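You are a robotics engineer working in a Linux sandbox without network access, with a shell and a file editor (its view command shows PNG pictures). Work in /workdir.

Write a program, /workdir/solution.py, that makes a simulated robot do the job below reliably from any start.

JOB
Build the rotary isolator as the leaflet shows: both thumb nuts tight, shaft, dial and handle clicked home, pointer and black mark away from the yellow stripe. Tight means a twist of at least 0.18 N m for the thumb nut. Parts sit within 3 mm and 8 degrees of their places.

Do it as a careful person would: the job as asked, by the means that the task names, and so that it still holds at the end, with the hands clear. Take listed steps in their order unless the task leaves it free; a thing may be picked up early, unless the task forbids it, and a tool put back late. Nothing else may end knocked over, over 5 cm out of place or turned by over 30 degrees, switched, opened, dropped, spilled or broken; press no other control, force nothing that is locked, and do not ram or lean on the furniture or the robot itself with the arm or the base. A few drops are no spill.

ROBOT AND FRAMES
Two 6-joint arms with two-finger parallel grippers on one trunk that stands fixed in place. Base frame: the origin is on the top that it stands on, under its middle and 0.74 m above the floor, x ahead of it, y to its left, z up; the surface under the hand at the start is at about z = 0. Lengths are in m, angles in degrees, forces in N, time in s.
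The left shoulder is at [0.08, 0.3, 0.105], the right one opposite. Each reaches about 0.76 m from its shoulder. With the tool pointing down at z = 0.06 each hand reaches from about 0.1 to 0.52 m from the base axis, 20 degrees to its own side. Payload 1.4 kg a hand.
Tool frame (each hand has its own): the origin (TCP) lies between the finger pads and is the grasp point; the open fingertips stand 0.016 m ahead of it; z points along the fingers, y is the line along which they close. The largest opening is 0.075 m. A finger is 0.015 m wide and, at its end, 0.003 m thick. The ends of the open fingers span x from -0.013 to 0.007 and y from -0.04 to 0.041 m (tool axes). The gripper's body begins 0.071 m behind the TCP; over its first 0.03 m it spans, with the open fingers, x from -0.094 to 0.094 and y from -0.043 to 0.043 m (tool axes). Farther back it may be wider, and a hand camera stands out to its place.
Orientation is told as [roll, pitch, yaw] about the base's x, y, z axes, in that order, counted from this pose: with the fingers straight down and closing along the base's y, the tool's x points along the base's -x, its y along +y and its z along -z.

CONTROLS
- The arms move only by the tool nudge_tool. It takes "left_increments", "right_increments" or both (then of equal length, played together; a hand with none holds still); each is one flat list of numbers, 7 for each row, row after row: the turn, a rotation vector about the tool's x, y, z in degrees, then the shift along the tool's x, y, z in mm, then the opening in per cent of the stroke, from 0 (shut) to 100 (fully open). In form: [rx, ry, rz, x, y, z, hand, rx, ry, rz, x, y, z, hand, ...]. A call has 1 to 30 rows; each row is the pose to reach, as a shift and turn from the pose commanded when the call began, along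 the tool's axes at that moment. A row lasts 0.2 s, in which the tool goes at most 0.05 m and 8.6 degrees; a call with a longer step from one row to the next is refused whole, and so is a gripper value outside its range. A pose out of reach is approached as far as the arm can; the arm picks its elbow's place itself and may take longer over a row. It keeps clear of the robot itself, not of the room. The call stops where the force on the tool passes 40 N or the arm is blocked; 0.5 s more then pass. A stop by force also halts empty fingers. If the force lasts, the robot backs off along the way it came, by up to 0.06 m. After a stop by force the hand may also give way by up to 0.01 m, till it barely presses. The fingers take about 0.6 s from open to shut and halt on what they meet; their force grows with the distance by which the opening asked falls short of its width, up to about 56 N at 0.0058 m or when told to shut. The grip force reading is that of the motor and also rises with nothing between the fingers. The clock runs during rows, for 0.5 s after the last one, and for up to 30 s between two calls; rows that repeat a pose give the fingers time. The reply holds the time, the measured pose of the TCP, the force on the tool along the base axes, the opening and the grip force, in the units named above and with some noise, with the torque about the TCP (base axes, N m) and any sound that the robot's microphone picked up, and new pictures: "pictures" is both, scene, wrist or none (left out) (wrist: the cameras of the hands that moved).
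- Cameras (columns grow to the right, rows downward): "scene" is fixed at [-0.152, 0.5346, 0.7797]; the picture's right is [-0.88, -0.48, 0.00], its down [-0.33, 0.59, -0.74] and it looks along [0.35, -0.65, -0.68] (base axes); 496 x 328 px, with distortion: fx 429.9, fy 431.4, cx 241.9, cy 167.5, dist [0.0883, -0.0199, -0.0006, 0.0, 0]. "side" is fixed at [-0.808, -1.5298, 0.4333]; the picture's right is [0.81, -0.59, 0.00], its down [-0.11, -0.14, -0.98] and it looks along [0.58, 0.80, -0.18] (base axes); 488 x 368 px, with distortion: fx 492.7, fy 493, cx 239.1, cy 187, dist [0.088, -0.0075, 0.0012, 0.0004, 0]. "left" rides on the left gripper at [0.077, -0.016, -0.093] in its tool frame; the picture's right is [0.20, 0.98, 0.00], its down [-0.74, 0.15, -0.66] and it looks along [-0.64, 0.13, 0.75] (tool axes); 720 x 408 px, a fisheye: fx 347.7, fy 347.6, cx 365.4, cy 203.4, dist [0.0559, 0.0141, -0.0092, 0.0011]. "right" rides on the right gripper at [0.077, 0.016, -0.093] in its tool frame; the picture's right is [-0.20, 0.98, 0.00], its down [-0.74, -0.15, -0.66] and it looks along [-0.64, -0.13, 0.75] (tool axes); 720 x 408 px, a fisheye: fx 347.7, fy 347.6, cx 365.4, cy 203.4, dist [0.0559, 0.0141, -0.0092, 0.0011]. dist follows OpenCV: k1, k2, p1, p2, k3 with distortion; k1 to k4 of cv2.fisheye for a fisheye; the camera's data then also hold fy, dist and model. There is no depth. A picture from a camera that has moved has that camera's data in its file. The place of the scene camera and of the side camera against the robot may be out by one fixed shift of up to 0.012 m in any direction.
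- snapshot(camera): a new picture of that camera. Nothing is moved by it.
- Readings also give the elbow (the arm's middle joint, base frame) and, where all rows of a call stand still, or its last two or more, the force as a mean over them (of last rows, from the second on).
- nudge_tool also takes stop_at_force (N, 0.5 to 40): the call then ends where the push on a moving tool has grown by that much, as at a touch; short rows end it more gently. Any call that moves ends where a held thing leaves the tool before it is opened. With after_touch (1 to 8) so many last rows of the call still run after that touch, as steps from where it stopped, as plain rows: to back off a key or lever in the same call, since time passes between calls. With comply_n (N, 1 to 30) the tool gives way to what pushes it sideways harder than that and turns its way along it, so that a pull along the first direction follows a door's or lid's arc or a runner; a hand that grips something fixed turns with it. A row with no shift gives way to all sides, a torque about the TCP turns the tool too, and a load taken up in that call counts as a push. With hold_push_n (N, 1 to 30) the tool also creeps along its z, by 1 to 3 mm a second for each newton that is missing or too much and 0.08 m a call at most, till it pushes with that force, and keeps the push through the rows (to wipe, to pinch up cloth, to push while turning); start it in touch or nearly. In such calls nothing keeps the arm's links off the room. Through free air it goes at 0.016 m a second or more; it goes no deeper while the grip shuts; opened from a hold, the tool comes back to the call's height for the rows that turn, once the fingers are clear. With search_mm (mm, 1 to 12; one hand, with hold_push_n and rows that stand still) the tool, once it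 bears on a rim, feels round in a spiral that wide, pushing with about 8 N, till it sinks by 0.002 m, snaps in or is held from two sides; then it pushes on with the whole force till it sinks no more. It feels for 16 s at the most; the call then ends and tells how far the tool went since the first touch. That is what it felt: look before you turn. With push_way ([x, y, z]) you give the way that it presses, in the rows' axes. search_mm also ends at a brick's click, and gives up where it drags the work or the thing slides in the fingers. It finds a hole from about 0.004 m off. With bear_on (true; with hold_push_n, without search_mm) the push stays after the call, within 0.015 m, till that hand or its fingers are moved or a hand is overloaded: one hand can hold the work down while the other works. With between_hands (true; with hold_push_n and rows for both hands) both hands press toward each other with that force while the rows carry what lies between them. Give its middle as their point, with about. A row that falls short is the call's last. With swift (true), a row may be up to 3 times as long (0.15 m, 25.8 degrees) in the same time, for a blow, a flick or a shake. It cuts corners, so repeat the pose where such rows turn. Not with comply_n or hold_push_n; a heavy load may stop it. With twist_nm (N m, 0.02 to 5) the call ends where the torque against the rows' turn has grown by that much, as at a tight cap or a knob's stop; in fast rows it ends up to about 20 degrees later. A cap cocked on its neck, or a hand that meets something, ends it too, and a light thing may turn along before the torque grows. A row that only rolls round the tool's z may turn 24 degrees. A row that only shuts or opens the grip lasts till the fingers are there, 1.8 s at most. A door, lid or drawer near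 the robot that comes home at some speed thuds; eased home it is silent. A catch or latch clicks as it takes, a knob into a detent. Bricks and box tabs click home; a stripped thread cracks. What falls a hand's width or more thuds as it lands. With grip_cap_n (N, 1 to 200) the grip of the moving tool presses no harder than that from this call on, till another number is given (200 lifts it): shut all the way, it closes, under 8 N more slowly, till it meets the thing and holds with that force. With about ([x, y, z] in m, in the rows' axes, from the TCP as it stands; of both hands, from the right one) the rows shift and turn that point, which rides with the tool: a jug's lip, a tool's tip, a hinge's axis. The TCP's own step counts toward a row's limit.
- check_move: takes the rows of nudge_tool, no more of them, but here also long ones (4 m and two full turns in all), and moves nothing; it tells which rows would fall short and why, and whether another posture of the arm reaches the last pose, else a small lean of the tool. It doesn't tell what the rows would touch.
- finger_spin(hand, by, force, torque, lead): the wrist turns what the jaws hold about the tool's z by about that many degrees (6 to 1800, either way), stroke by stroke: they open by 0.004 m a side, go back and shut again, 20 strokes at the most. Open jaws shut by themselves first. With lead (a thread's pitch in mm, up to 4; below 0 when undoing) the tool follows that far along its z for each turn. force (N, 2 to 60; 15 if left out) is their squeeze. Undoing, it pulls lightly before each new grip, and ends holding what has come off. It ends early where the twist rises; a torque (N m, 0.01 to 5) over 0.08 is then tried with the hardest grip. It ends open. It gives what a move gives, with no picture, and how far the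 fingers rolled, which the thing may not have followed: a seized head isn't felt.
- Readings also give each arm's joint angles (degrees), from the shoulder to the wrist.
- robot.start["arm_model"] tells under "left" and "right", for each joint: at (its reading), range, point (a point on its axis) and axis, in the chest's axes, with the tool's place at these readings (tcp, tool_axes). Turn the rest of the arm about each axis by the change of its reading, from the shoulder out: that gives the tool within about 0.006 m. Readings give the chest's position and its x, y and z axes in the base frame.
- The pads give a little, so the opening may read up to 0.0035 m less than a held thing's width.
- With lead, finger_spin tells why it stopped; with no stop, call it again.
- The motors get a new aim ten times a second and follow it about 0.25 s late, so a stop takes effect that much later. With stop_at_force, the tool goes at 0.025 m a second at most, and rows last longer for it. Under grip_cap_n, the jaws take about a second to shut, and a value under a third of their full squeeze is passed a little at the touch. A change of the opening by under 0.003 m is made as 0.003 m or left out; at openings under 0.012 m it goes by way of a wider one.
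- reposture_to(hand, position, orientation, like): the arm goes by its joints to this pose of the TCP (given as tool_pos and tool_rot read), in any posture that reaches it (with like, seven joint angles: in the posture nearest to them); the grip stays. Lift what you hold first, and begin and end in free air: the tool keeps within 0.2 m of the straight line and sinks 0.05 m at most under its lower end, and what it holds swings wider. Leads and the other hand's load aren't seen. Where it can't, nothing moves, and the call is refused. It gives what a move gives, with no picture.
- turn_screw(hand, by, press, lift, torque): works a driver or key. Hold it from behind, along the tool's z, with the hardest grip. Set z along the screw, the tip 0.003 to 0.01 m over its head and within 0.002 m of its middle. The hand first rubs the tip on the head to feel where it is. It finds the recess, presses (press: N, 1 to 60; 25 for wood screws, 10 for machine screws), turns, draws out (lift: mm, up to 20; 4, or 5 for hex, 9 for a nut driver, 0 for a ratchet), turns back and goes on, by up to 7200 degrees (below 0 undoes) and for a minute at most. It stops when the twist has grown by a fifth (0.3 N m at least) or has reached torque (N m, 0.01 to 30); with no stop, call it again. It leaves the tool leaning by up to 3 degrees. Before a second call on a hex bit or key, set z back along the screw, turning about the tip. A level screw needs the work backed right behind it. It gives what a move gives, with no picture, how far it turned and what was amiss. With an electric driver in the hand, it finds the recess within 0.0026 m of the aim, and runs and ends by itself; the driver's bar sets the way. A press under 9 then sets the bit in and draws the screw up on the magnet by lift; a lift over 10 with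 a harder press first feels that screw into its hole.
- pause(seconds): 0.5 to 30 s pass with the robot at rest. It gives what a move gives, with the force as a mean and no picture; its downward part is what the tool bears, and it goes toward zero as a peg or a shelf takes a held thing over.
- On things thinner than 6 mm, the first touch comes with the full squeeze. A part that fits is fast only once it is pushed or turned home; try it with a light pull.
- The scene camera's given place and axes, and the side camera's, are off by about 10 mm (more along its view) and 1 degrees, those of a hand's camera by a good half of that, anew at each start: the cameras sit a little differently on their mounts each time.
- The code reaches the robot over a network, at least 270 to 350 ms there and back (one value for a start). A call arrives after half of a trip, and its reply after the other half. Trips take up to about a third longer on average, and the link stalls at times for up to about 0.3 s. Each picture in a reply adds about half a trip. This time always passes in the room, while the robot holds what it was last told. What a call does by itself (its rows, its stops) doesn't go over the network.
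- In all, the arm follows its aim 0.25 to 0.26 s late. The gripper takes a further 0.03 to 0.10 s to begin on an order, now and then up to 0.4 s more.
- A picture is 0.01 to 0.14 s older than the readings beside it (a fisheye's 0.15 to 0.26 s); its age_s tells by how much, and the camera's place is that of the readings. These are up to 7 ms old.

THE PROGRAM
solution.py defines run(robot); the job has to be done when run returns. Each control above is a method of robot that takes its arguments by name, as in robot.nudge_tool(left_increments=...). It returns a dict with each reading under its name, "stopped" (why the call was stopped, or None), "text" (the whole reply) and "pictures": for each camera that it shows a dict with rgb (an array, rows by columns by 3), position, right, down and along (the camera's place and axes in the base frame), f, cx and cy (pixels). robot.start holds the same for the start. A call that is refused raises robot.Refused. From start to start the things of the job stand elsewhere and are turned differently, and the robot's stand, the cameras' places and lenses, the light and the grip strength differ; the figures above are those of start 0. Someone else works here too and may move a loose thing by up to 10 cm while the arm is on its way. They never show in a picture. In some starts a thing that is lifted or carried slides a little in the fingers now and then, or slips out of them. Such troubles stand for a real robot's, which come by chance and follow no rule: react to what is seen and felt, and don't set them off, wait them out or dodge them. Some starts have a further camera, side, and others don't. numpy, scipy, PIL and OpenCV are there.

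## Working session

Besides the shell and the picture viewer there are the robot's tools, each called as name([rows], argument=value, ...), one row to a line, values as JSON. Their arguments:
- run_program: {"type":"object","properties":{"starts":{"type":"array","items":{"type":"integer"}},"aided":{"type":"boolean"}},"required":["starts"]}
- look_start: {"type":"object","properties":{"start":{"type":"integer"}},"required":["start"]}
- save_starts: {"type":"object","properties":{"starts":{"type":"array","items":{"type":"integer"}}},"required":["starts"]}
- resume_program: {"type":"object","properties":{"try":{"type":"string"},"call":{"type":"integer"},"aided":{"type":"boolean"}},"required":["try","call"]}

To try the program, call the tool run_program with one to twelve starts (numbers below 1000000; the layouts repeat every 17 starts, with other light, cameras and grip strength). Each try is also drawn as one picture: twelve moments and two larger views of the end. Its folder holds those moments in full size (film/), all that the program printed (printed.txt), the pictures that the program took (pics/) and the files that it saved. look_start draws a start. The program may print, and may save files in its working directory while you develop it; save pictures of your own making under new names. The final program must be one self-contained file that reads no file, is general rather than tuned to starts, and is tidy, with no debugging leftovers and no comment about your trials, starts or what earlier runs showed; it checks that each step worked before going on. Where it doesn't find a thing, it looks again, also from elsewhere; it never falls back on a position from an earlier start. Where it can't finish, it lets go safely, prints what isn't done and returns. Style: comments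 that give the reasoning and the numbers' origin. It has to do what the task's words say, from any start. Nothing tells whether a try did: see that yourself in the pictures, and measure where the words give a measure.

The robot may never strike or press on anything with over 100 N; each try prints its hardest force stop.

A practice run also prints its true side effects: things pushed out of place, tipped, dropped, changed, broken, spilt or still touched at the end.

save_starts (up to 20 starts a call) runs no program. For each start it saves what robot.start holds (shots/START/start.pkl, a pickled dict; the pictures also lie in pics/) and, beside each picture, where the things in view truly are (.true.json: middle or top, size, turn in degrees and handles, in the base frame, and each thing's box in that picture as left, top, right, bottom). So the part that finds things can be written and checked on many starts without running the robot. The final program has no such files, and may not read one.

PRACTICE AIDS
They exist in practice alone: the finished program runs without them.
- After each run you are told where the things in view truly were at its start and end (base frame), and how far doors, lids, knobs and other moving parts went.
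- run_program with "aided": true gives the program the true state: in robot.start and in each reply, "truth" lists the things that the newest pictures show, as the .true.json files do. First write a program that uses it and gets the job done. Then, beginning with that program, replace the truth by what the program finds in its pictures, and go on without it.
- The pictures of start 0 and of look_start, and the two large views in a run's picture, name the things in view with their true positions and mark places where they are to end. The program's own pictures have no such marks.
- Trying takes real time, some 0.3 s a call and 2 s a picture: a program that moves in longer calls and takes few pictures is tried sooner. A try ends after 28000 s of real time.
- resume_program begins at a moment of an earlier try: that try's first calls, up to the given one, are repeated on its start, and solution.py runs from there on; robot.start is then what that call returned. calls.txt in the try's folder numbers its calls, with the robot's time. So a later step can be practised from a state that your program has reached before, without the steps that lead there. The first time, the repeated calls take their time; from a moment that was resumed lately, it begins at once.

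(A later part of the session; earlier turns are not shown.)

```bash
cd /workdir/dev/src; cat g_hands.py h_job.py
```

```text
# --------------------------------------------------------------------------- picking and placing

PAD_POINTS = np.array([(x, 0, z) for x in np.linspace(-7, 6.5, 10) for z in np.linspace(-8, TIP_Z + 0.5, 25)])
SPARE = 16.0                                    # how much wider than a part the fingers come down
LET_GO = 4.5                                    # and how much wider they leave it


class Grip:
    """A way to hold a part: `held` is the tool's pose in the part's frame.  The camera's side of
    the hand faces `heading`, and the hand leans to that side by `lean`.  The pads cover the part
    from height `low` to `high`, with the middle of what they cover at `x`.  The hand comes to
    the pose `tool`; if that is `askew` or `aside`, the closing fingers turn and push the part."""

    def __init__(self, x, heading, lean, width, low, high, cost, askew=0, aside=0):
        turned = pose((np.pi, 0, 0)) @ pose((0, -lean * DEG, 0))
        pad = place(turned, PAD_POINTS)
        lift = low - pad[:, 2].min()
        middle = pad[pad[:, 2] + lift < high, 0].mean()
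        self.held = shift(x, yaw=heading * DEG) @ shift(-middle, 0, lift) @ turned
        self.tool = shift(x, yaw=(heading + askew) * DEG) @ shift(-middle, aside, lift) @ turned
        self.width, self.low, self.rough = width, low, bool(askew or aside)
        self.opening = STROKE if self.rough else min(width + SPARE, STROKE)
        self.cost = cost + abs(lean) / 25 + abs(askew) / 20 + abs(aside) / 4
        self.key = (x, heading, lean, askew, aside)


def grips(headings, width, low, high, x=0.0, cost=0.0, leans=(0, 10, 20, 30, 45, -10, -20, -30), askew=(0,), aside=(0,)):
    return [Grip(x, heading, lean, width, low, high, cost, *more)
            for heading, lean, *more in itertools.product(headings, leans, askew, aside)]


# A deck is taken by an end block, since its floor is thin, and best with its length toward the
# camera.  The fingertips stay 3.5 mm or more over whatever the part rests on.  The steep leans
# are for parts that lie very near a shoulder or very far from it.
DECK_GRIPS = [g for s in (1, -1) for g in grips([90 + 90 * s], 56, 5, 16, 37 * s)
              + grips([90 - 90 * s], 56, 5, 16, 37 * s, cost=3)]
GRIPS = {
    "shaft": grips((0, 90, 180, 270), 7.6, 32, 94, leans=(0, 10, 20, 30, -10, -20)),
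    "brown deck": DECK_GRIPS, "black deck": DECK_GRIPS, "grey deck": DECK_GRIPS,
    "end plate": grips((0, 180), 56, 3.5, 13) + [g for x in (-15, 15) for g in grips((0, 180), 56, 3.5, 13, x, 1.5)],
    "cam": grips((90, 270), 19, 3.5, 11) + grips((0, 180), 26, 3.5, 11, cost=0.5),
    "bridge": grips((90, 270), 36, 3.6, 8.9) + grips((90, 270), 36, 3.6, 8.9, leans=(25, 35, 40))
    + grips((0, 180), 8.9, 3.5, 8.9),
    "nut": grips(range(0, 360, 30), 25.2, 3.8, 13, leans=(0, 15, 30, 45, -15, -30)),
    "dial": grips((0, 90, 180, 270), 56, 13, 24),
    "handle": grips((90, 270), 12, 15, 29) + grips((45, 90, 135, 225, 270, 315), 38, 3.5, 12, cost=2)
    + grips((0, 180), 38, 3.5, 12, cost=1),
}


def rough_grips(kind):
    """Further grips that do for bringing a part out of a corner."""
    def ways(headings, width, low, high, xs=(0,), askew=(0,), aside=(0,)):
        return [g for x in xs for g in grips(headings, width, low, high, x, 2, (-35, -25, 0, 25, 42), askew, aside)]

    if kind == "shaft":
        found = ways((0, 90, 180, 270), 7.6, 32, 94, askew=(-30, -15, 15, 30))
    elif kind == "cam":
        found = [g for h in range(0, 360, 20) for g in ways([h], norm(np.array([26 * np.cos(h * DEG), 19 * np.sin(h * DEG)])),
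                                                            3.5, 11, aside=(-14, 0, 14))]
    elif kind == "bridge":
        found = ways((0, 180), 8.9, 3.5, 8.9, (-11, 0, 11), range(-60, 61, 20), (-12, 0, 12)) + ways((90, 270), 36, 3.6, 8.9)
    elif kind == "nut":
        found = ways(range(0, 360, 30), 25.2, 3.8, 13, aside=(-14, 0, 14))
    elif kind == "handle":
        found = ways(range(0, 360, 20), 38, 3.5, 12, aside=(-11, 0, 11))
    elif kind == "dial":
        found = ways((0, 90, 180, 270), 56, 13, 24, (-15, 0, 15), (-15, 0, 15))
    else:
        found = ways((0, 180), 56, *((3.5, 5) if kind == "end plate" else (5, 16)), (-39, 39), (-15, 0, 15))
    return [g for g in found if hand_distance(place(invert(g.tool), SHAPES[kind].hull_points), g.opening).min() > 2.5]


class Handler(Mover):
    """Takes parts from the table and sets them down."""

    def descents(self, arm, tools, rise, opening, needed, ignore=(), load=None, upright=False):
        """Cost of coming from `rise` away onto each of the tool poses, along the fingers or else
        `upright`, with at least the `needed` gap to the things; infinite where that can't be done."""
        cost = np.zeros(len(tools))
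        rise, opening = np.broadcast_arrays(rise, opening, cost)[:2]
        if len(tools) > LOT:
            return in_lots(lambda i: self.descents(arm, tools[i], rise[i], opening[i], needed, ignore, load, upright),
                           np.arange(len(tools)))
        q, back = arm.solve(tools)[0], rise[:, None] * (UP if upright else -tools[:, :3, 2])
        for share in (0, 1, 0.15, 0.4, 0.7):
            for width in np.unique(opening[np.isfinite(cost)]):
                i = np.flatnonzero(np.isfinite(cost) & (opening == width))
                at = pose(at=share * back[i]) @ tools[i]
                there, reached = arm.solve(at, q[i])
                # Leave the joints some play, for a closer look will shift the pose a little.
                play = np.minimum(there - arm.low, arm.high - there).min(1) / DEG
                cost[i[~reached | (play < 1)]] = np.inf
                keep = np.isfinite(cost[i])
                if keep.any():
                    i, at, there, play = i[keep], at[keep], there[keep], play[keep]
                    room = self.room_gap(arm, there, width, load, parked=True)
                    near = self.things_gap(at, width, ignore, load) - needed
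                    floor = place(at, BODY_POINTS)[..., 2].min(1) - 8
                    worst = np.minimum(np.minimum(room, near), floor)
                    cost[i] += np.where(worst < 0, np.inf, 0.6 / (1 + np.abs(worst) / 2) + 0.6 / play
                                        + 1 / (1 + (room / 6) ** 2))
        return cost

    @staticmethod
    def rise_for(thing, grip):
        return thing.shape.top - grip.low + 22

    def grip_costs(self, arm, thing, places, choice, loaded=False):
        """Cost of each grip (columns) on the thing if it stood at each of the places (rows)."""
        tools = (places[:, None] @ np.array([g.held if loaded else g.tool for g in choice])).reshape(-1, 4, 4)
        rise, opening, own = np.tile([(self.rise_for(thing, g), g.opening, g.cost) for g in choice], (len(places), 1)).T
        return (self.descents(arm, tools, rise, opening, 3.0, [thing]) + own).reshape(len(places), -1)

    def best_grips(self, arm, thing, choice, added=0.0, count=1):
        """The cheapest grips on a thing where it lies that the robot's own check passes, each
        with its cost.  Grips that have failed on this thing cost more."""
        costs = self.grip_costs(arm, thing, thing.world[None], choice)[0] + added
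        costs += [2.5 * thing.tried.count((arm.side, g.key)) for g in choice]
        ranked = [(costs[i], choice[i]) for i in np.argsort(costs)[:60] if costs[i] < np.inf]
        return list(itertools.islice(((cost, g) for cost, g in ranked if all(
            self.accepts(arm, thing.world @ g.tool @ shift(z=-back)) for back in (0, self.rise_for(thing, g)))), count))

    def travel(self, arm, goal, **options):
        """Go by a free route to a pose of the tool, and take a picture there."""
        self.rest(self.other(arm))
        q, reached = arm.solve(goal)
        corners = self.route(arm, q) if reached else None
        if corners is None:
            raise Trouble(f"the {arm.side} arm finds no free way")
        return self.follow_route(arm, corners, look=True, **options)

    def slide(self, arm, goal, step=8.0, **options):
        """Go straight to a pose of the tool, by `step` a row."""
        path = arm.line(goal, step)
        if path is None:
            raise Trouble(f"the {arm.side} arm is at the end of its reach")
        return self.step(arm, path, **options)

    def settle(self, arm, goal, points, within, tries=4):
        """Work off what friction leaves of a move, till these points of the tool's frame are
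        sideways within so many millimetres of where they are at the goal."""
        for attempt in range(tries + 1):
            off = norm((place(arm.tool, points) - place(goal, points)) * [1, 1, 0.4]).max()
            self.log("settle", None, None, off, untwist(invert(goal) @ arm.tool) * [1, 1, 1, 57, 57, 57])
            if off < within or attempt == tries:
                return off
            self.step(arm, arm.between(arm.q, arm.eased(arm.solve(goal, arm.q)[0]), pace=0.2), still=1)

    def lose(self, thing):
        """Note that a thing is not where it was thought to be."""
        for arm in self.arms:
            if arm.held is thing:
                arm.held, thing.pose = None, thing.world
        thing.last, thing.parent, thing.pose = thing.pose[:3, 3], None, None

    def confirm(self, arm, picture, thing):
        """Make sure of a loose thing in a picture from just above it."""
        if not self.refind(arm, picture, thing, (6, 6, 0), (0, 0, 10)):
            self.lose(thing)
            raise Trouble(f"the {thing.kind} is no longer where it was seen")

    def pick(self, arm, thing, grip):
        """Take a part from the table, coming and going along the fingers."""
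        rise, planned = self.rise_for(thing, grip), thing.world
        tips = np.array([[0, s * grip.width / 2, TIP_Z] for s in (1, -1)])

        def goal(back=0.0):
            return thing.world @ grip.tool @ shift(z=-back)

        thing.tried.append((arm.side, grip.key))
        self.confirm(arm, self.travel(arm, goal(rise), opening=grip.opening), thing)
        change = untwist(invert(planned) @ thing.world)
        if norm(change[:3]) > 8 or norm(change[3:]) > 8 * DEG:
            raise Trouble(f"the {thing.kind} lies otherwise than it was thought to")
        # Half way down the picture is sharper, and the fingers still stand over the part.
        self.slide(arm, goal(rise - 16), still=1)
        self.settle(arm, goal(rise - 16), tips, 1.5, tries=1)
        self.confirm(arm, self.look(arm), thing)
        self.slide(arm, goal(1.0), step=6.0, still=1)
        self.settle(arm, goal(), tips, 0.7, tries=3)
        self.step(arm, arm.q[None], still=5, opening=0.0)
        self.log("shut", None, None, arm.opening, arm.reply[f"{arm.side}_grip_force"])
        if not grip.width - 4.5 < arm.opening < grip.width + 2.5:
            self.step(arm, arm.q[None], still=4, opening=grip.opening)
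            self.slide(arm, goal(rise))
            raise Trouble(f"the fingers did not close on the {thing.kind} as they should")
        # The closing fingers centre the part and turn it square to them.
        off = untwist(invert(arm.tool) @ thing.world @ grip.tool)
        self.put(thing, arm, twist(off * [1, 0, 1, 0, 1, 0]) @ invert(grip.held), (0.7, 0.4, 0.7), (0.7, 1.0, 1.5))
        if grip.rough:
            self.belief.loosen(thing, "pose", np.diag(spreads((3, 3, 0), (0, 0, 12)) ** 2))
        arm.held, arm.width, thing.tried = thing, arm.opening, []
        self.check_load(arm, self.slide(arm, arm.tool @ shift(z=-max(rise - 10, 26)), look=True))

    def check_load(self, arm, picture):
        """Make sure that a part is still in the fingers, where it may slide and swivel."""
        thing = arm.held
        if arm.opening < arm.width - 3:
            self.lose(thing)
            raise Trouble(f"the {thing.kind} slipped out of the fingers")
        if thing not in self.fits:
            self.belief.loosen(thing, "pose", upright_spread(thing.pose, (3, 0.4, 3), (1.5, 8, 3)))
            self.follow(arm, picture, thing)
        self.log("held", None, None, untwist(thing.pose) * [1, 1, 1, 57.3, 57.3, 57.3])
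        if thing not in self.fits:
            raise Trouble(f"the {thing.kind} can't be made out in the fingers")

    def let_go(self, arm, away, parent, at, mm, degrees):
        """Open a little, note where the part stays, and go straight away; returns a picture."""
        thing, arm.held = arm.held, None
        self.put(thing, parent, at, mm, degrees)
        self.step(arm, arm.q[None], still=3, opening=arm.width + 1.5 + LET_GO)
        return self.slide(arm, pose(at=away) @ arm.tool, look=True)

    def sink(self, arm, goal, step):
        """Lower a part straight to a pose of the tool, or till it bears on something.  Friction
        may leave the arm short with no force on it; it is then aimed lower."""
        path = arm.line(goal, step)
        if path is None:
            raise Trouble(f"the {arm.side} arm is at the end of its reach")
        for lower in (1.5, 3, 4.5, None):
            ran = arm.play(path, still=1, pressing=True, stop_at_force=14)
            self.log("sink", None, None, arm.tool[:3, 3] - goal[:3, 3], arm.force, str(arm.reply["stopped"])[:20])
            if not (ran and lower) or arm.force[2] > 5 or arm.tool[2, 3] < goal[2, 3] + 1:
                return
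            path = arm.solve(shift(z=-lower) @ goal, arm.q)[0][None]

    def set_down(self, arm, at):
        thing = arm.held

        def goal(back):
            return at @ invert(thing.pose) @ shift(z=-back)

        self.check_load(arm, self.travel(arm, goal(24)))
        self.slide(arm, goal(5), step=5.0, still=1)
        self.settle(arm, goal(5), place(thing.pose, thing.shape.corners), 1.5, tries=2)
        self.sink(arm, goal(-1), 1.5)
        stands, away = shift(*thing.world[:2, 3], yaw=yaw_of(thing.world)), -(thing.shape.top + 20) * arm.tool[:3, 2]
        self.confirm(arm, self.let_go(arm, away, None, stands, (2, 2, 0.15), (0.1, 0.1, 3)), thing)

    def free_places(self, thing, count=500):
        """Poses on the bare table with room for the fingers round the thing."""
        cells = CHART[self.table]
        reach = np.min([norm(cells - a.shoulder) for a in self.arms], axis=0)
        cells = cells[(reach < 480) & (reach > 170) & (norm(cells) > 160)]
        places = pose(np.outer(self.random.uniform(-np.pi, np.pi, count), UP), self.random.choice(cells, count))
        corners = place(places, thing.shape.ring)
        room = np.minimum(FIXTURES.distance(corners + UP).min(1),
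                          -(corners[..., :2] @ self.fences[:, :2].T + self.fences[:, 2]).max((1, 2)))
        if self.leaflet is not None:
            room = np.minimum(room, LEAFLET.distance(place(invert(self.leaflet), corners + UP)).min(1))
        for other in self.found():
            if other is not thing:
                room = np.minimum(room, self.part_gap(invert(other.world) @ places, thing.shape, other.shape))
        return places[room > 22]

    def move_over(self, thing, taker, wanted):
        """Bring a part to a place where the taker gets it by one of the `wanted` grips (with
        their costs), or failing that nearer to the base."""
        places = self.free_places(thing)
        after = 50 + norm(places[:, :3, 3] - self.base.world[:3, 3]) / 10
        after = np.minimum(after, (self.grip_costs(taker, thing, places, list(wanted)) + list(wanted.values())).min(1))
        after += norm(places[:, :3, 3] - thing.world[:3, 3]) / 400
        places, after = places[np.argsort(after)], np.sort(after)
        if thing.parent is None:
            options = []
            for choice in (GRIPS[thing.kind], rough_grips(thing.kind)):
                if min((o[0] for o in options), default=np.inf) > 6:
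                    options += [(cost, arm, g) for arm in self.arms for cost, g in self.best_grips(arm, thing, choice, count=5)]
        else:
            grip = Grip(0, 0, 0, thing.parent.width + 1.5, 0, 99, 0)
            grip.held = invert(thing.pose)
            options = [(0.0, thing.parent, grip)]
        best = (np.inf,)
        for cost, arm, grip in sorted(options, key=lambda o: o[0]):
            if len(places) and cost + after[0] < best[0]:
                total = cost + after + self.grip_costs(arm, thing, places, [grip], loaded=True)[:, 0]
                if total.min() < best[0]:
                    best = total.min(), arm, grip, places[total.argmin()]
        if best[0] == np.inf:
            raise Trouble(f"no hand can get at the {thing.kind}")
        _, arm, grip, at = best
        self.log("move", None, None, thing.kind, arm.side, grip.key, best[0], at[:2, 3], yaw_of(at) / DEG)
        if arm.held is not thing:
            self.pick(arm, thing, grip)
        self.set_down(arm, at)


# --------------------------------------------------------------------------- the job

SHAFT_FOOT, SHAFT_TOP, PLATE_TOP, DIAL_FOOT = 10.0, 104.0, 69.0, 70.5
PITCH, THREAD_START = 1.0, 7.0                  # an M6 nut slides on till it is 7 mm over the plate


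class Step:
    """One part to fit: its seat on the base, and the heights of its foot, falling, at which it
    meets something that it has to pass over or go into."""

    def __init__(self, kind, x, y, z, entries):
        self.kind, self.seat, self.entries, self.thing = kind, shift(x, y, z), [e - z for e in entries], None


def leaflet_steps():
    steps = [Step("shaft", 0, 0, SHAFT_FOOT, [BLOCK_TOP])]
    for level, colour in enumerate(("brown", "black", "grey")):
        z = BLOCK_TOP + level * DECK_HEIGHT
        steps += [Step(f"{colour} deck", 0, 0, z, [SHAFT_TOP, STUD_TOP]),
                  Step("cam", 0, 0, z + DECK_FLOOR, [SHAFT_TOP]),
                  Step("bridge", 0, SLOT_Y, z + DECK_FLOOR, [z + DECK_FLOOR + 3])]
    return steps + [Step("end plate", 0, 0, BLOCK_TOP + 3 * DECK_HEIGHT, [SHAFT_TOP, STUD_TOP]),
                    *[Step("nut", x, 0, PLATE_TOP + THREAD_START, [STUD_TOP]) for x in (-STUD_X, STUD_X)],
                    Step("dial", 0, 0, DIAL_FOOT, [SHAFT_TOP]),
                    Step("handle", 0, 0, DIAL_FOOT + 24, [SHAFT_TOP])]


class Builder(Handler):
    """Fetches the parts and fits them onto the base."""

    def __init__(self, robot):
        super().__init__(robot)
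        self.steps = leaflet_steps()

    def rise_over(self, step):
        """Height over its seat from which a part comes straight down."""
        top = STUD_TOP if step.kind in ("shaft", "bridge", "nut") else SHAFT_TOP
        return top + 12 - step.seat[2, 3]

    def fitting_costs(self, step, tools, widths, needed=0.8):
        """Cost of fitting the part with the tool at each of these poses in its frame, and the
        seat for each: the cheapest of the turns at which the part is the same."""
        period = PERIOD.get(step.kind, 2 * np.pi)
        seats = step.seat @ pose(np.outer(np.arange(0, 2 * np.pi - 0.01, period), UP))
        goals = (self.base.world @ seats[:, None] @ tools).reshape(-1, 4, 4)
        openings = np.tile(np.asarray(widths) + LET_GO, len(seats))
        loose = [t for t in self.found() if t.kind == step.kind and t.parent is None]
        costs = self.descents(self.fitter, goals, self.rise_over(step), openings, needed, loose, upright=True).reshape(len(seats), -1)
        return costs.min(0), seats[costs.argmin(0)]

    @property
    def fitter(self):
        return min(self.arms, key=lambda arm: norm(arm.shoulder - self.base.middle))

    def wanted_grips(self, step):
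        """The grips with which the part can be fitted, with their costs."""
        choice = GRIPS[step.kind]
        costs = self.fitting_costs(step, np.array([g.tool for g in choice]), [g.width for g in choice])[0]
        if not np.isfinite(costs).any():
            raise Trouble(f"the hand can't bring the {step.kind} to its place")
        return {g: c for g, c in zip(choice, costs) if c < np.inf}

    def loose_part(self, kind):
        """A part of this kind that is not built in yet; it is searched for if need be."""
        def candidates():
            return [t for t in self.found() if t.kind == kind and t.parent is not self.base]

        if not candidates():
            self.look_for(candidates, next(t.last for t in self.missing() if t.kind == kind))
        if not candidates():
            raise Trouble(f"the {kind} is nowhere to be seen")
        return min(candidates(), key=lambda t: (t.parent is None, norm(t.middle - self.arms[0].shoulder)))

    def take_stock(self):
        """Look for loose things that are no longer where they were: they may now be in the way."""
        self.drop_doubtful()
        for thing in self.missing():
            if thing.pose is None and not thing.sought:
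                thing.sought = True
                self.look_for(lambda: thing.pose is not None, thing.last)
        if self.base.pose is None:
            raise Trouble("the base is nowhere to be seen")

    def fetch(self, step):
        """Get the part into the fitting hand in such a way that it can be fitted; returns the seat."""
        arm = self.fitter
        for _ in range(6):
            thing, wanted = self.loose_part(step.kind), self.wanted_grips(step)
            if thing.parent is arm:
                cost, seat = self.fitting_costs(step, invert(thing.pose)[None], [arm.width + 1.5], needed=-0.7)
                if cost[0] < np.inf:
                    return seat[0]
            elif thing.parent is None:
                best = self.best_grips(arm, thing, list(wanted), list(wanted.values()))
                self.log("fetch", None, None, step.kind, *[(g.key, round(c, 1)) for c, g in best])
                if best:
                    self.pick(arm, thing, best[0][1])
                    continue
            self.move_over(thing, arm, wanted)
        raise Trouble(f"no fit grip on the {step.kind} was got")

    def over(self, arm, seat, height):
        """Pose of the tool with its part this high over the seat."""
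        return self.base.world @ shift(z=height) @ seat @ invert(arm.held.pose)

    def offset(self, thing, seat):
        """How far a part is from its seat, as a twist."""
        return untwist(invert(self.base.world @ seat) @ thing.world)

    def sees_base(self, arm, picture):
        return any(t.parent is self.base for t in self.fits) or self.refind(arm, picture, self.base, (4, 4, 0), (0, 0, 4))

    def find_base(self, arm, picture):
        if not self.sees_base(arm, picture):
            raise Trouble("the base can't be made out")

    def bring_over(self, arm, step, seat):
        """Carry the part over its seat, making sure of it and of the base.  A wide part hides
        the base, so that is first looked at from beside, best on the camera's side of the hand."""
        rise, side = self.rise_over(step), np.sign(arm.mount[1, 3])
        for aside in (-55, 80, -90) if "deck" in step.kind or step.kind == "end plate" else (0, -45, 45):
            goal = self.over(arm, seat, rise) @ shift(y=aside * side)
            q, reached = arm.solve(goal)
            if reached and self.gap(arm, q[None])[0] > 3:
                picture = self.travel(arm, goal)
                self.check_load(arm, picture)
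                if self.sees_base(arm, picture):
                    return self.slide(arm, self.over(arm, seat, rise), step=15.0, still=1)
        raise Trouble("the base can't be made out")

    def close_in(self, arm, seat, height):
        """Come down to this height over the seat and look.  The last corrections are made on the
        way down, so that the joints that carry the descent keep to one side of their friction."""
        thing = arm.held
        foot = place(thing.pose, thing.shape.corners[thing.shape.corners[:, 2] == 0])
        self.slide(arm, self.over(arm, seat, height + 7), step=8.0, still=1)
        self.settle(arm, self.over(arm, seat, height + 5), foot, 1.0, tries=1)
        self.check_load(arm, self.look(arm))
        for above in (3.5, 2, 1, 0.3, 0):
            if self.settle(arm, self.over(arm, seat, height + above), foot, 0.5, tries=1) < 0.6 and above < 3:
                break

    def feel_in(self, arm, force=4.0, reach=3.0):
        """Let the robot feel round for the way in; it then pushes on as far as the part goes."""
        lower = arm.chain(arm.solve(shift(z=-10) @ arm.tool, arm.q)[0])[0]
        way = (invert(arm.read) @ lower)[:3, 3]
        arm.play(arm.q[None], still=1, hold_push_n=force, search_mm=reach, push_way=(way / norm(way)).round(4).tolist())
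        self.log("feel", None, None, arm.force, arm.reply["text"])

    def lower(self, arm, step, seat):
        """Thread the part over or into what it meets, down to its seat."""
        thing = arm.held

        def height():
            self.log("at", None, None, self.offset(thing, seat) * [1, 1, 1, 57.3, 57.3, 57.3])
            return self.offset(thing, seat)[2]

        for entry in step.entries:
            if height() > entry + 1:
                self.close_in(arm, seat, entry + 1.5)
                self.sink(arm, self.over(arm, seat, max(entry - 3.5, -0.5)), 1.3)
            if height() > entry - 1.7:
                self.feel_in(arm)
                self.check_load(arm, self.look(arm))
            if height() > entry - 1.7:
                raise Trouble(f"the {step.kind} does not go on")
        if height() > 7:
            self.sink(arm, self.over(arm, seat, 4), 3.0)
        self.sink(arm, self.over(arm, seat, -0.5), 1.3)
        height()

    def press_home(self, arm):
        """Press harder and harder till the part snaps in; the arm gives about 1 mm for 3 N."""
        start = arm.tool
        for depth in (4, 7, 9, 11, 13, 15):
            ran = arm.play(arm.solve(shift(z=-depth) @ start, arm.q)[0][None], still=1, pressing=True)
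            self.log("press", None, None, depth, arm.tool[:3, 3] - start[:3, 3], arm.force, arm.reply["text"])
            if "snap" in arm.heard or not ran or arm.force[2] > 32:
                break
        arm.play(arm.q[None], still=1)
        if "snap" not in arm.heard:
            raise Trouble(f"the {arm.held.kind} does not click home")

    def fit(self, arm, step, seat):
        thing = arm.held
        self.bring_over(arm, step, seat)
        arm.heard = ""
        self.lower(arm, step, seat)
        if step.kind in ("shaft", "dial", "handle"):
            self.press_home(arm)
        clear = self.over(arm, seat, self.rise_over(step))
        step.thing = thing
        self.let_go(arm, 22 * UP, self.base, seat, (0.6, 0.6, 1.0), (1, 1, 2))
        self.slide(arm, clear, step=12.0, look=True)
        self.log("fitted", None, None, thing in self.fits, self.offset(thing, seat) * [1, 1, 1, 57.3, 57.3, 57.3])
```

```bash
cd /workdir/dev/src; cat i_nuts.py j_run.py; cd ..; cat drive.py rec.py replay.py rp.sh lg.sh snap.py ed.py truth.py
```

```text
# --------------------------------------------------------------------------- thumb nuts

SPIN_GRIP = Grip(0, 0, 0, 25.2, 7, 13, 0)
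SPIN_OPENING = 38.0
# The twist rises by about 0.01 N m a degree once a nut is down.  0.18 is asked for, and the
# fingers slip at about 0.43, so the last twist aims between the two.
SNUG_NM, TIGHT_NM = 0.14, 0.27


class Tightener(Builder):
    """Runs the thumb nuts down.  The robot's own finger_spin goes by the readings, and as the
    last joint's axis lies 43 mm beside the fingers, these then truly stray by some 4 mm in a
    quarter turn.  So the strokes are made here, with the arm's errors taken out."""

    def spin_poses(self, nut, yaws, lower=0.0):
        yaws = np.atleast_1d(yaws)
        at = pose(np.outer(yaws, UP), nut.pose[:3, 3] - np.outer(lower + 0 * yaws, UP))
        return self.base.world @ at @ SPIN_GRIP.held

    def free_stroke(self, arm, nut):
        """First and last turn of the longest clockwise stroke in which the fingers' wedges pass
        the shaft, even with the nut right down."""
        yaws = -np.arange(0, 720, 5) * DEG
        tools = self.spin_poses(nut, yaws, nut.pose[2, 3] - PLATE_TOP)
        free = np.isfinite(self.descents(arm, tools, 36, SPIN_OPENING, 1.2, [nut], upright=True))
        free[1:] &= norm(np.diff(arm.solve(tools)[0], axis=0)) < 20 * DEG
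        runs = [list(run) for ok, run in itertools.groupby(range(len(yaws)), free.__getitem__) if ok]
        run = max(runs, key=len, default=[])
        if len(run) < 10:
            raise Trouble("the hand has no room to turn the nut")
        spare = max(len(run) - 41, 2) // 2
        return yaws[run[spare]], yaws[run[-1 - spare]]

    def turned_since(self, arm, yaw):
        """How far the hand has turned clockwise from this turn; a stroke is under 270 degrees."""
        now = yaw_of(invert(self.base.world) @ arm.tool @ invert(SPIN_GRIP.held))
        return wrap(yaw - now - np.pi * 0.75) + np.pi * 0.75

    def come_round(self, arm, nut, yaw):
        """Bring the open fingers down round the nut, correcting just before their tips pass its top."""
        tips = np.array([[0, s * SPIN_OPENING / 2, TIP_Z] for s in (1, -1)])
        self.find_base(arm, self.travel(arm, self.spin_poses(nut, yaw, -30)[0], opening=SPIN_OPENING))
        self.slide(arm, self.spin_poses(nut, yaw, -13)[0], still=1)
        self.settle(arm, self.spin_poses(nut, yaw, -11)[0], tips, 1.2, tries=2)
        self.slide(arm, self.spin_poses(nut, yaw)[0], step=3.0, still=1, stop_at_force=14)

    def stroke(self, arm, nut, first, last, step, press, twist_nm):
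        """Grip the nut and turn it, bearing down by `press` millimetres (3 N each) so that the
        thread takes and the loose base keeps still.  Returns whether the twist was reached."""
        start = self.spin_poses(nut, first)[0]
        if norm(start[:3, 3] - arm.tool[:3, 3]) > 7:
            raise Trouble("the fingers are not round the nut")
        self.step(arm, arm.between(arm.q, arm.eased(arm.solve(start, arm.q)[0])), still=1, opening=0.0)
        if abs(arm.opening - SPIN_GRIP.width + 0.7) > 2.6:
            raise Trouble("the fingers did not close on the nut")
        yaws = np.linspace(first, last, int((first - last) / step) + 2)[1:]
        path = arm.solve(self.spin_poses(nut, yaws, press + (first - yaws) * PITCH / (2 * np.pi)))[0]
        ran = arm.play(path, still=1, pressing=True, swift=True, twist_nm=twist_nm)
        turned = self.turned_since(arm, first)
        self.log("stroke", None, None, turned / DEG, step / DEG, arm.opening, arm.force, np.array(arm.reply[arm.side + "_moment"]), str(arm.reply["stopped"])[28:50])
        height = max(nut.pose[2, 3] - turned * PITCH / (2 * np.pi), PLATE_TOP)
        self.put(nut, self.base, shift(*nut.pose[:2, 3], height, yaw_of(nut.pose) - turned), (0.1, 0.1, 0.4), (0.3, 0.3, 8))
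        if not ran and "torque" not in arm.reply["stopped"]:
            raise Trouble(f"the {arm.side} arm was stopped: {arm.reply['stopped']}")
        return not ran

    def swing_back(self, arm, nut, first):
        """Open, go back to a stroke's first turn, and see where the base has been pushed to."""
        turned = self.turned_since(arm, first)
        yaws = np.linspace(first - turned, first, int(abs(turned) / (19 * DEG)) + 2)[1:]
        self.belief.loosen(self.base, "pose", np.diag(spreads((1.5, 1.5, 0), (0, 0, 1.5)) ** 2))
        path = np.vstack([arm.q, arm.q, arm.solve(self.spin_poses(nut, yaws))[0]])
        self.find_base(arm, self.step(arm, path, look=True, opening=SPIN_OPENING, at_row=1, swift=True))
        self.log("back", None, None, nut in self.fits, nut.pose[:3, 3], untwist(invert(self.spin_poses(nut, first)[0]) @ arm.tool)[:3],
                 self.base.pose[:2, 3], yaw_of(self.base.pose) / DEG)

    def tighten(self, arm, nut):
        """Run a nut down, swiftly but for its last turn, and then twist it tight slowly."""
        first, last = self.free_stroke(arm, nut)
        self.log("free", None, None, first / DEG, (first - last) / DEG)
        self.come_round(arm, nut, first)
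        snug = False
        for _ in range(int(1.5 * THREAD_START / PITCH * 2 * np.pi / (first - last)) + 3):
            near = nut.pose[2, 3] < PLATE_TOP + 1.2 * PITCH
            if not snug:
                snug = self.stroke(arm, nut, first, last, (10 if near else 21) * DEG, 3, SNUG_NM)
            elif self.stroke(arm, nut, first, max(last, first - 60 * DEG), 2.5 * DEG, 5, TIGHT_NM):
                break
            else:
                snug = False
            self.swing_back(arm, nut, first)
        else:
            raise Trouble("the nut does not get tight")
        self.step(arm, arm.q[None], still=2, opening=SPIN_OPENING)
        self.belief.loosen(nut, "pose", np.diag(spreads((0, 0, 1), 0) ** 2))
        self.slide(arm, shift(z=30) @ arm.tool, look=True)
        self.log("tight", None, None, nut in self.fits, nut.pose[:3, 3])
        if nut.pose[2, 3] > PLATE_TOP + 2.5:
            raise Trouble("the nut is tight before it is down")
        self.put(nut, self.base, shift(*nut.pose[:2, 3], PLATE_TOP, yaw_of(nut.pose)), 0.2, (0.3, 0.3, 5))


# --------------------------------------------------------------------------- the run

class Job(Tightener):
    """Takes the leaflet's steps in order and tries a step anew after a mishap."""

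    ATTEMPTS = 6

    def retreat(self, arm):
        """Let go of whatever is fixed, and rise straight till the hand and its load are clear."""
        if arm.held is None and arm.command == 0:
            arm.play(arm.q[None], still=3, opening=arm.opening + 10)
        if arm.held is not None and arm.opening < arm.width - 3:
            self.lose(arm.held)
        tools = pose(at=np.outer(np.arange(0, 140, 10), UP)) @ arm.tool
        gaps = self.things_gap(tools, arm.opening, (), arm.held and (arm.held.shape, arm.held.pose))
        for tool in tools[np.argmax(gaps >= min(8, gaps.max())):0:-1]:
            path = arm.line(tool, 6.0)
            if path is not None and self.room_gap(arm, path, arm.opening).min() > -3:
                arm.play(path, still=1)
                break

    def carry_out(self, step):
        for attempt in range(self.ATTEMPTS):
            try:
                self.log("STEP", None, None, step.kind, attempt)
                if attempt:
                    for arm in self.arms:
                        self.retreat(arm)
                if step.thing is None:
                    self.take_stock()
                    self.fit(self.fitter, step, self.fetch(step))
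                if step.kind == "nut":
                    self.tighten(self.fitter, step.thing)
                return
            except (Trouble, self.robot.Refused) as trouble:
                print(f"{step.kind}: {trouble}"[:160])
                self.log("TROUBLE", None, None, str(trouble))
        raise Trouble(f"the {step.kind} could not be fitted")

    def wind_up(self):
        """Put down whatever is still held, and take the hands away."""
        for arm in self.arms:
            try:
                self.retreat(arm)
                if arm.held is not None:
                    self.move_over(arm.held, arm, {GRIPS[arm.held.kind][0]: 0.0})
                self.rest(arm)
            except (Trouble, self.robot.Refused) as trouble:
                print(f"The {arm.side} hand is not put away: {trouble}")


def run(robot):
    job = Job(robot)
    to_do = list(job.steps)
    try:
        job.explore()
        while to_do:
            job.carry_out(to_do[0])
            to_do.pop(0)
    except (Trouble, robot.Refused) as trouble:
        print(f"Stopped, because {trouble}. Not done: {', '.join(step.kind for step in to_do)}.")
    job.wind_up()
    if not to_do:
        print("The isolator is built.")
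"""development driver: optional resume from a checkpoint, optional last step"""
import json, traceback, resource, time, rec
from sol import *
def run(robot):
    cfg = json.load(open('/workdir/dev/cfg.json')); R = rec.Rec(robot); rec.record_snaps(); t0 = time.time()
    job = None
    try:
        if cfg.get('ck'):
            job = rec.restore(R, '/workdir/runs/' + cfg['ck']); job.__class__ = Job
            for new, old in zip(leaflet_steps(), job.steps): old.__dict__.update({k: v for k, v in new.__dict__.items() if k != 'thing'})
            for t in job.things: t.shape = SHAPES[t.kind]
        else:
            job = Job(R); job.explore(); job.done = 0; rec.checkpoint(job, 'e')
            if job.missing() or job.leaflet is None: print('missing', [t.kind for t in job.missing()], job.leaflet is None)
        if cfg.get('exp'):
            import exps; getattr(exps, cfg['exp'])(job, R)
        else:
            for step in job.steps[job.done:cfg.get('until', 99)]:
                job.carry_out(step); job.done += 1; rec.checkpoint(job, f'{job.done}')
    except Trouble as e: print('STOP', e)
    except Exception: print(traceback.format_exc()[-700:])
    try:
        if job and not cfg.get('exp'): job.wind_up()
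    except Exception: print(traceback.format_exc()[-700:])
    R.save(); print('done', getattr(job, 'done', None), 'cpu', round(time.process_time()), 'wall', round(time.time() - t0), 'MB', resource.getrusage(0).ru_maxrss >> 10)
import cv2, pickle, time, numpy as np, sol
class Rec:
    """records every call"""
    def __init__(s, r): s.r = r; s.start = r.start; s.Refused = r.Refused; s.base_calls = 0; s.log = [('start', {}, r.start)]
    def __getattr__(s, n):
        def f(**kw):
            t = time.time(); o = getattr(s.r, n)(**kw); s.log.append((n, kw, {**o, 'pictures': None, 'wall': (t, time.time())}))
            h = [l for l in o['text'].split('\n') if l.startswith(('heard', 'stopped'))]
            if h: say('CALL', s.base_calls + len(s.log) - 1, o.get('clock'), ' | '.join(h)[:140])
            return o
        return f
    def save(s): pickle.dump(s.log, open('log.pkl', 'wb'))
OUT = [None]
def say(*a):
    if OUT[0] is None: OUT[0] = open('dev.txt', 'w')
    print(*a, file=OUT[0], flush=True)
def brief(t): return ' | '.join(l for l in t.split('\n') if not l.startswith(('left_', 'right_', 'chest', 'clock', 'right joints', 'left joints')))
def log(self, what, side, fit, *a, **k):
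    f = lambda v: brief(v) if isinstance(v, str) else np.round(v, 2) if not isinstance(v, (bool, tuple)) else v
    if fit is None: say(what, side or '', *[f(v) for v in a]); return
    say(f'  {what:14s} {side[0]} m={fit.merit:.2f} e={fit.edge_merit:.2f} b={fit.body_merit:.2f} k={fit.mark_merit:.2f}',
        (f'n={len(fit.sight.edges)} r={np.linalg.norm(fit.view[:3,3]):.0f}' if fit.merit else ''), *[f(v) for v in a], *[f(v) for v in k.values()])
sol.World.log = log
import os, sys, traceback
np.set_printoptions(linewidth=200, suppress=True, precision=2)
def checkpoint(job, name):
    R = job.robot; job.robot = None
    for a in job.arms: a.robot = None
    fits, job.fits = job.fits, {}
    n = getattr(R, 'base_calls', 0) + len(R.log) - 1
    g, job.glimpses = job.glimpses, []; pickle.dump((n, job), open(f'ck_{name}.pkl', 'wb')); job.glimpses = g; say('CHECKPOINT', name, n)
    job.robot, job.fits = R, fits
    for a in job.arms: a.robot = R
def restore(R, path):
    n, job = pickle.load(open(path, 'rb')); job.robot = R
    if R is not None: R.base_calls = n
    for t in job.things: t.__dict__.setdefault('tried', []); t.__dict__.setdefault('sought', False)
    for a in job.arms: a.robot = R; a.heard = ''
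    return job
# ---- state snapshots at each picture
SNAPS = []
ARM_KEYS = 'q errors rest mount opening width q_looked finger_fits'.split()
def state(job):
    ref = lambda p: None if p is None else ('arm', job.arms.index(p)) if p in job.arms else ('thing', job.things.index(p))
    return dict(things=[(t.pose, ref(t.parent), t.seen, t.misses) for t in job.things], cov=job.belief.covariance.astype(np.float64), leaflet=job.leaflet,
                arms=[({k: getattr(a, k) for k in ARM_KEYS}, ref(a.held)) for a in job.arms])
def set_state(job, s):
    deref = lambda r: None if r is None else (job.arms if r[0] == 'arm' else job.things)[r[1]]
    for t, (p, r, seen, misses) in zip(job.things, s['things']): t.pose, t.parent, t.seen, t.misses, t.shape = p, deref(r), seen, misses, sol.SHAPES[t.kind]
    for a, (d, h) in zip(job.arms, s['arms']): a.__dict__.update(d); a.held = deref(h)
    job.belief.covariance, job.leaflet = s['cov'].copy(), s['leaflet']
def record_snaps():
    take_in = sol.World.take_in
    def f(self, arm, data):
        before = state(self); say(f'PIC {len(SNAPS)} call {self.robot.base_calls + len(self.robot.log) - 1}'); out = take_in(self, arm, data)
        d = dict(data); d['rgb'] = cv2.imencode('.png', data['rgb'])[1]
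        with open('snaps.pkl', 'ab') as f: pickle.dump((self.arms.index(arm), d, before, state(self)), f)
        SNAPS.append(0); return out
    sol.World.take_in = f
"""replay the survey pictures of runs through the present code and compare with the truth"""
import sys, time, pickle, rec, snap, sol
from sol import *
from truth import truth
NAMES = {'isolator base': ['base'], 'square shaft': ['shaft'], 'contact deck': ['brown deck', 'black deck', 'grey deck'], 'end plate': ['end plate'], 'dial plate': ['dial'],
         'switch handle': ['handle'], 'switch cam': ['cam'], 'contact bridge': ['bridge'], 'thumb nut': ['nut']}
def true_things(s):
    return [(NAMES[x['name']], np.array(x['centre'][:2]) * 1000, x['yaw'] * DEG) for x in truth(s) if x['name'] in NAMES]
def align(job, T):
    A = np.array([t.pose[:2, 3] for t in job.found() if t.parent is None]); K = [t.kind for t in job.found() if t.parent is None]
    R, c = np.eye(2), np.zeros(2)
    for it in range(8):
        P = A @ R.T + c
        B = np.array([min((p for k, p, _ in T if kind in k), key=lambda p: norm(p - a), default=a + 99) for kind, a in zip(K, P)])
        w = 1 / (1 + (norm(B - P) / (40, 30, 20, 10, 6, 6, 6, 6)[it]) ** 4); w /= w.sum()
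        a0, b0 = w @ A, w @ B; u, _, v = np.linalg.svd((B - b0).T @ ((A - a0) * w[:, None])); R = u @ v; c = b0 - R @ a0
    return R, c
def compare(job, s):
    T = true_things(s); R, c = align(job, T); out = []; worst = 0
    for t in job.found():
        p = R @ t.pose[:2, 3] + c; near = [x for x in T if t.kind in x[0]]
        if not near: continue
        k, q, y = min(near, key=lambda x: norm(x[1] - p)); d = norm(p - q)
        dy = wrap(yaw_of(t.pose) + np.arctan2(R[1, 0], R[0, 0]) - y, PERIOD.get(t.kind, 2 * np.pi)) / DEG
        if d > 8 or (abs(dy) > 8 and t.kind != 'nut'): out.append(f'BAD {t.kind} {p.round()} d={d:.0f} dy={dy:.0f} seen={t.seen}')
        else: worst = max(worst, d)
    return f'worst {worst:.1f} missing {[t.kind for t in job.missing()]} once {[t.kind for t in job.found() if t.seen < 2]} ' + '; '.join(out)
class Stub:
    class Refused(Exception): pass
def replay(run, upto=99, hook=None):
    R = Stub(); R.start = pickle.load(open(f'/workdir/runs/{run}/log.pkl', 'rb'))[0][2]
    S = snap.snaps(run); get = lambda d: d if d['rgb'].ndim == 3 else {**d, 'rgb': cv2.imdecode(d['rgb'], 1)}
    R.start = {**R.start, 'pictures': {'right': get(S[0][1]), 'left': get(S[1][1])}}
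    job = Job(R); n = 0
    for i, (k, data, b, a) in enumerate(S[2:upto], 2):
        arm = job.arms[k]; arm.q, arm.opening = b['arms'][k][0]['q'], b['arms'][k][0]['opening']
        rec.say('PIC', i); job.pic = i
        picture = job.take_in(arm, get(data)); job.drop_doubtful(); job.search(arm, picture); job.glimpse(arm, picture)
        if hook: hook(job, arm, picture, i)
        if job.missing(): n = i
        if i in (7, 9, 11) and job.leaflet is None: job.find_leaflet()
    job.find_leaflet()
    return job, n + 1, len(S)
if __name__ == '__main__':
    cv2.setNumThreads(1)
    for run in sys.argv[1:]:
        rec.OUT[0] = open(f'/tmp/rp_{run}.txt', 'w'); t = time.process_time()
        job, n, m = replay(run); print(run, f'{n}/{m} {time.process_time() - t:.0f}s', compare(job, int(run.split('start')[1])), flush=True)
#!/bin/bash
cd /workdir/dev; bash build.sh; export OMP_NUM_THREADS=1 OPENBLAS_NUM_THREADS=1
(cd ../runs; ls -d ${@:-025_start1 025_start13 025_start15 027_*}) | while read r; do [ -s ../runs/$r/snaps.pkl ] && echo $r; done | xargs -P2 -n1 python replay.py | sort
#!/bin/bash
# the dev log without the lines about things lying about
grep -vE "^  [a-z ]+ [rl] m=|^PIC|^check|^settle|${2:-^zzz}" /workdir/runs/$1/dev.txt | uniq | cut -c1-150 | tail -${3:-90}
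"""snap.py RUN i,j,.. [crop x0,y0,x1,y1 (upright)] [scale] [n = no overlay]: pictures with the filter's outlines"""
import sys, pickle, glob, rec, mont, sol
from sol import *
_c = {}
def snaps(run):
    if run not in _c:
        _c.clear(); out = []; f = open(f'/workdir/runs/{run}/snaps.pkl', 'rb')
        while True:
            try: out.append(pickle.load(f))
            except EOFError: break
        _c[run] = out[0] if isinstance(out[0], list) else out
    return _c[run]
_job = []
def load(run, i, after=True):
    if not _job: _job.append(rec.restore(None, '/workdir/runs/011_start2/ck_1.pkl'))
    job = _job[0]; k, data, b, a = snaps(run)[i]
    if data['rgb'].ndim < 3: data = {**data, 'rgb': cv2.imdecode(data['rgb'], 1)}
    rec.set_state(job, a if after else b); arm = job.arms[k]; arm.lens = Lens(data)
    return job, arm, data
def overlay(job, arm, data, crop, s, draw=True):
    x0, y0, x1, y1 = crop; im = cv2.resize(data['rgb'][::-1, ::-1][y0:y1, x0:x1], None, fx=s, fy=s, interpolation=cv2.INTER_CUBIC)
    class P: lens = arm.lens
    for t in job.found() if draw else []:
        view = job.expect(arm, t)[0]
        if view[2, 3] < 0: continue
        sight = Sight(P, t.shape, view, job.cover(arm, t), most=5000)
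        if len(sight.edges):
            for u, v in ((arm.lens.size - 1 - sight.outline(view)[1] - [x0, y0] + .5) * s - .5):
                cv2.circle(im, (int(u * 8), int(v * 8)), 7, (255, 0, 255) if t.parent is arm else (0, 255, 255) if t.parent else (255, 255, 0), -1, cv2.LINE_AA, 3)
    return im
if __name__ == '__main__':
    a = sys.argv; crop = tuple(map(int, a[3].split(','))) if len(a) > 3 else (0, 0, 720, 408); s = float(a[4]) if len(a) > 4 else 1
    ims = [overlay(*load(a[1], int(i)), crop, s, len(a) < 6) for i in a[2].split(',')]
    mont.grid(ims, max(1, min(len(ims), 1500 // ims[0].shape[1]))); print(len(snaps(a[1])))
def sub(f,pairs):
    s=open('/workdir/dev/src/'+f).read()
    for a,b in pairs:
        assert s.count(a)==1,(f,a,s.count(a))
        s=s.replace(a,b)
    open('/workdir/dev/src/'+f,'w').write(s)
def cut(f,a,b,new):
    s=open('/workdir/dev/src/'+f).read(); i=s.index(a); j=s.index(b,i) if b else len(s)
    open('/workdir/dev/src/'+f,'w').write(s[:i]+new+s[j:])
import json,glob,numpy as np
def truth(s):
    d={}
    for f in glob.glob(f'/workdir/shots/{s%17}/pics/*.true.json'):
        t=json.load(open(f))
        for x in t['things']: d[(x['name'],tuple(x['centre']))]=x
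    return [d[k] for k in sorted(d)]
if __name__=='__main__':
  for s in range(17):
    T=truth(s)
    print(s,len(T),' '.join(f"{x['name'].split()[-1][:3]}({x['centre'][0]*1000:.0f},{x['centre'][1]*1000:.0f})" for x in T if s<3 or 'deck' in x['name'] or 'end' in x['name'] or 'base' in x['name'] or 'shaft' in x['name']))
  print({x['name']:(x['size'],x['foot_top_z']) for x in truth(0)})
```

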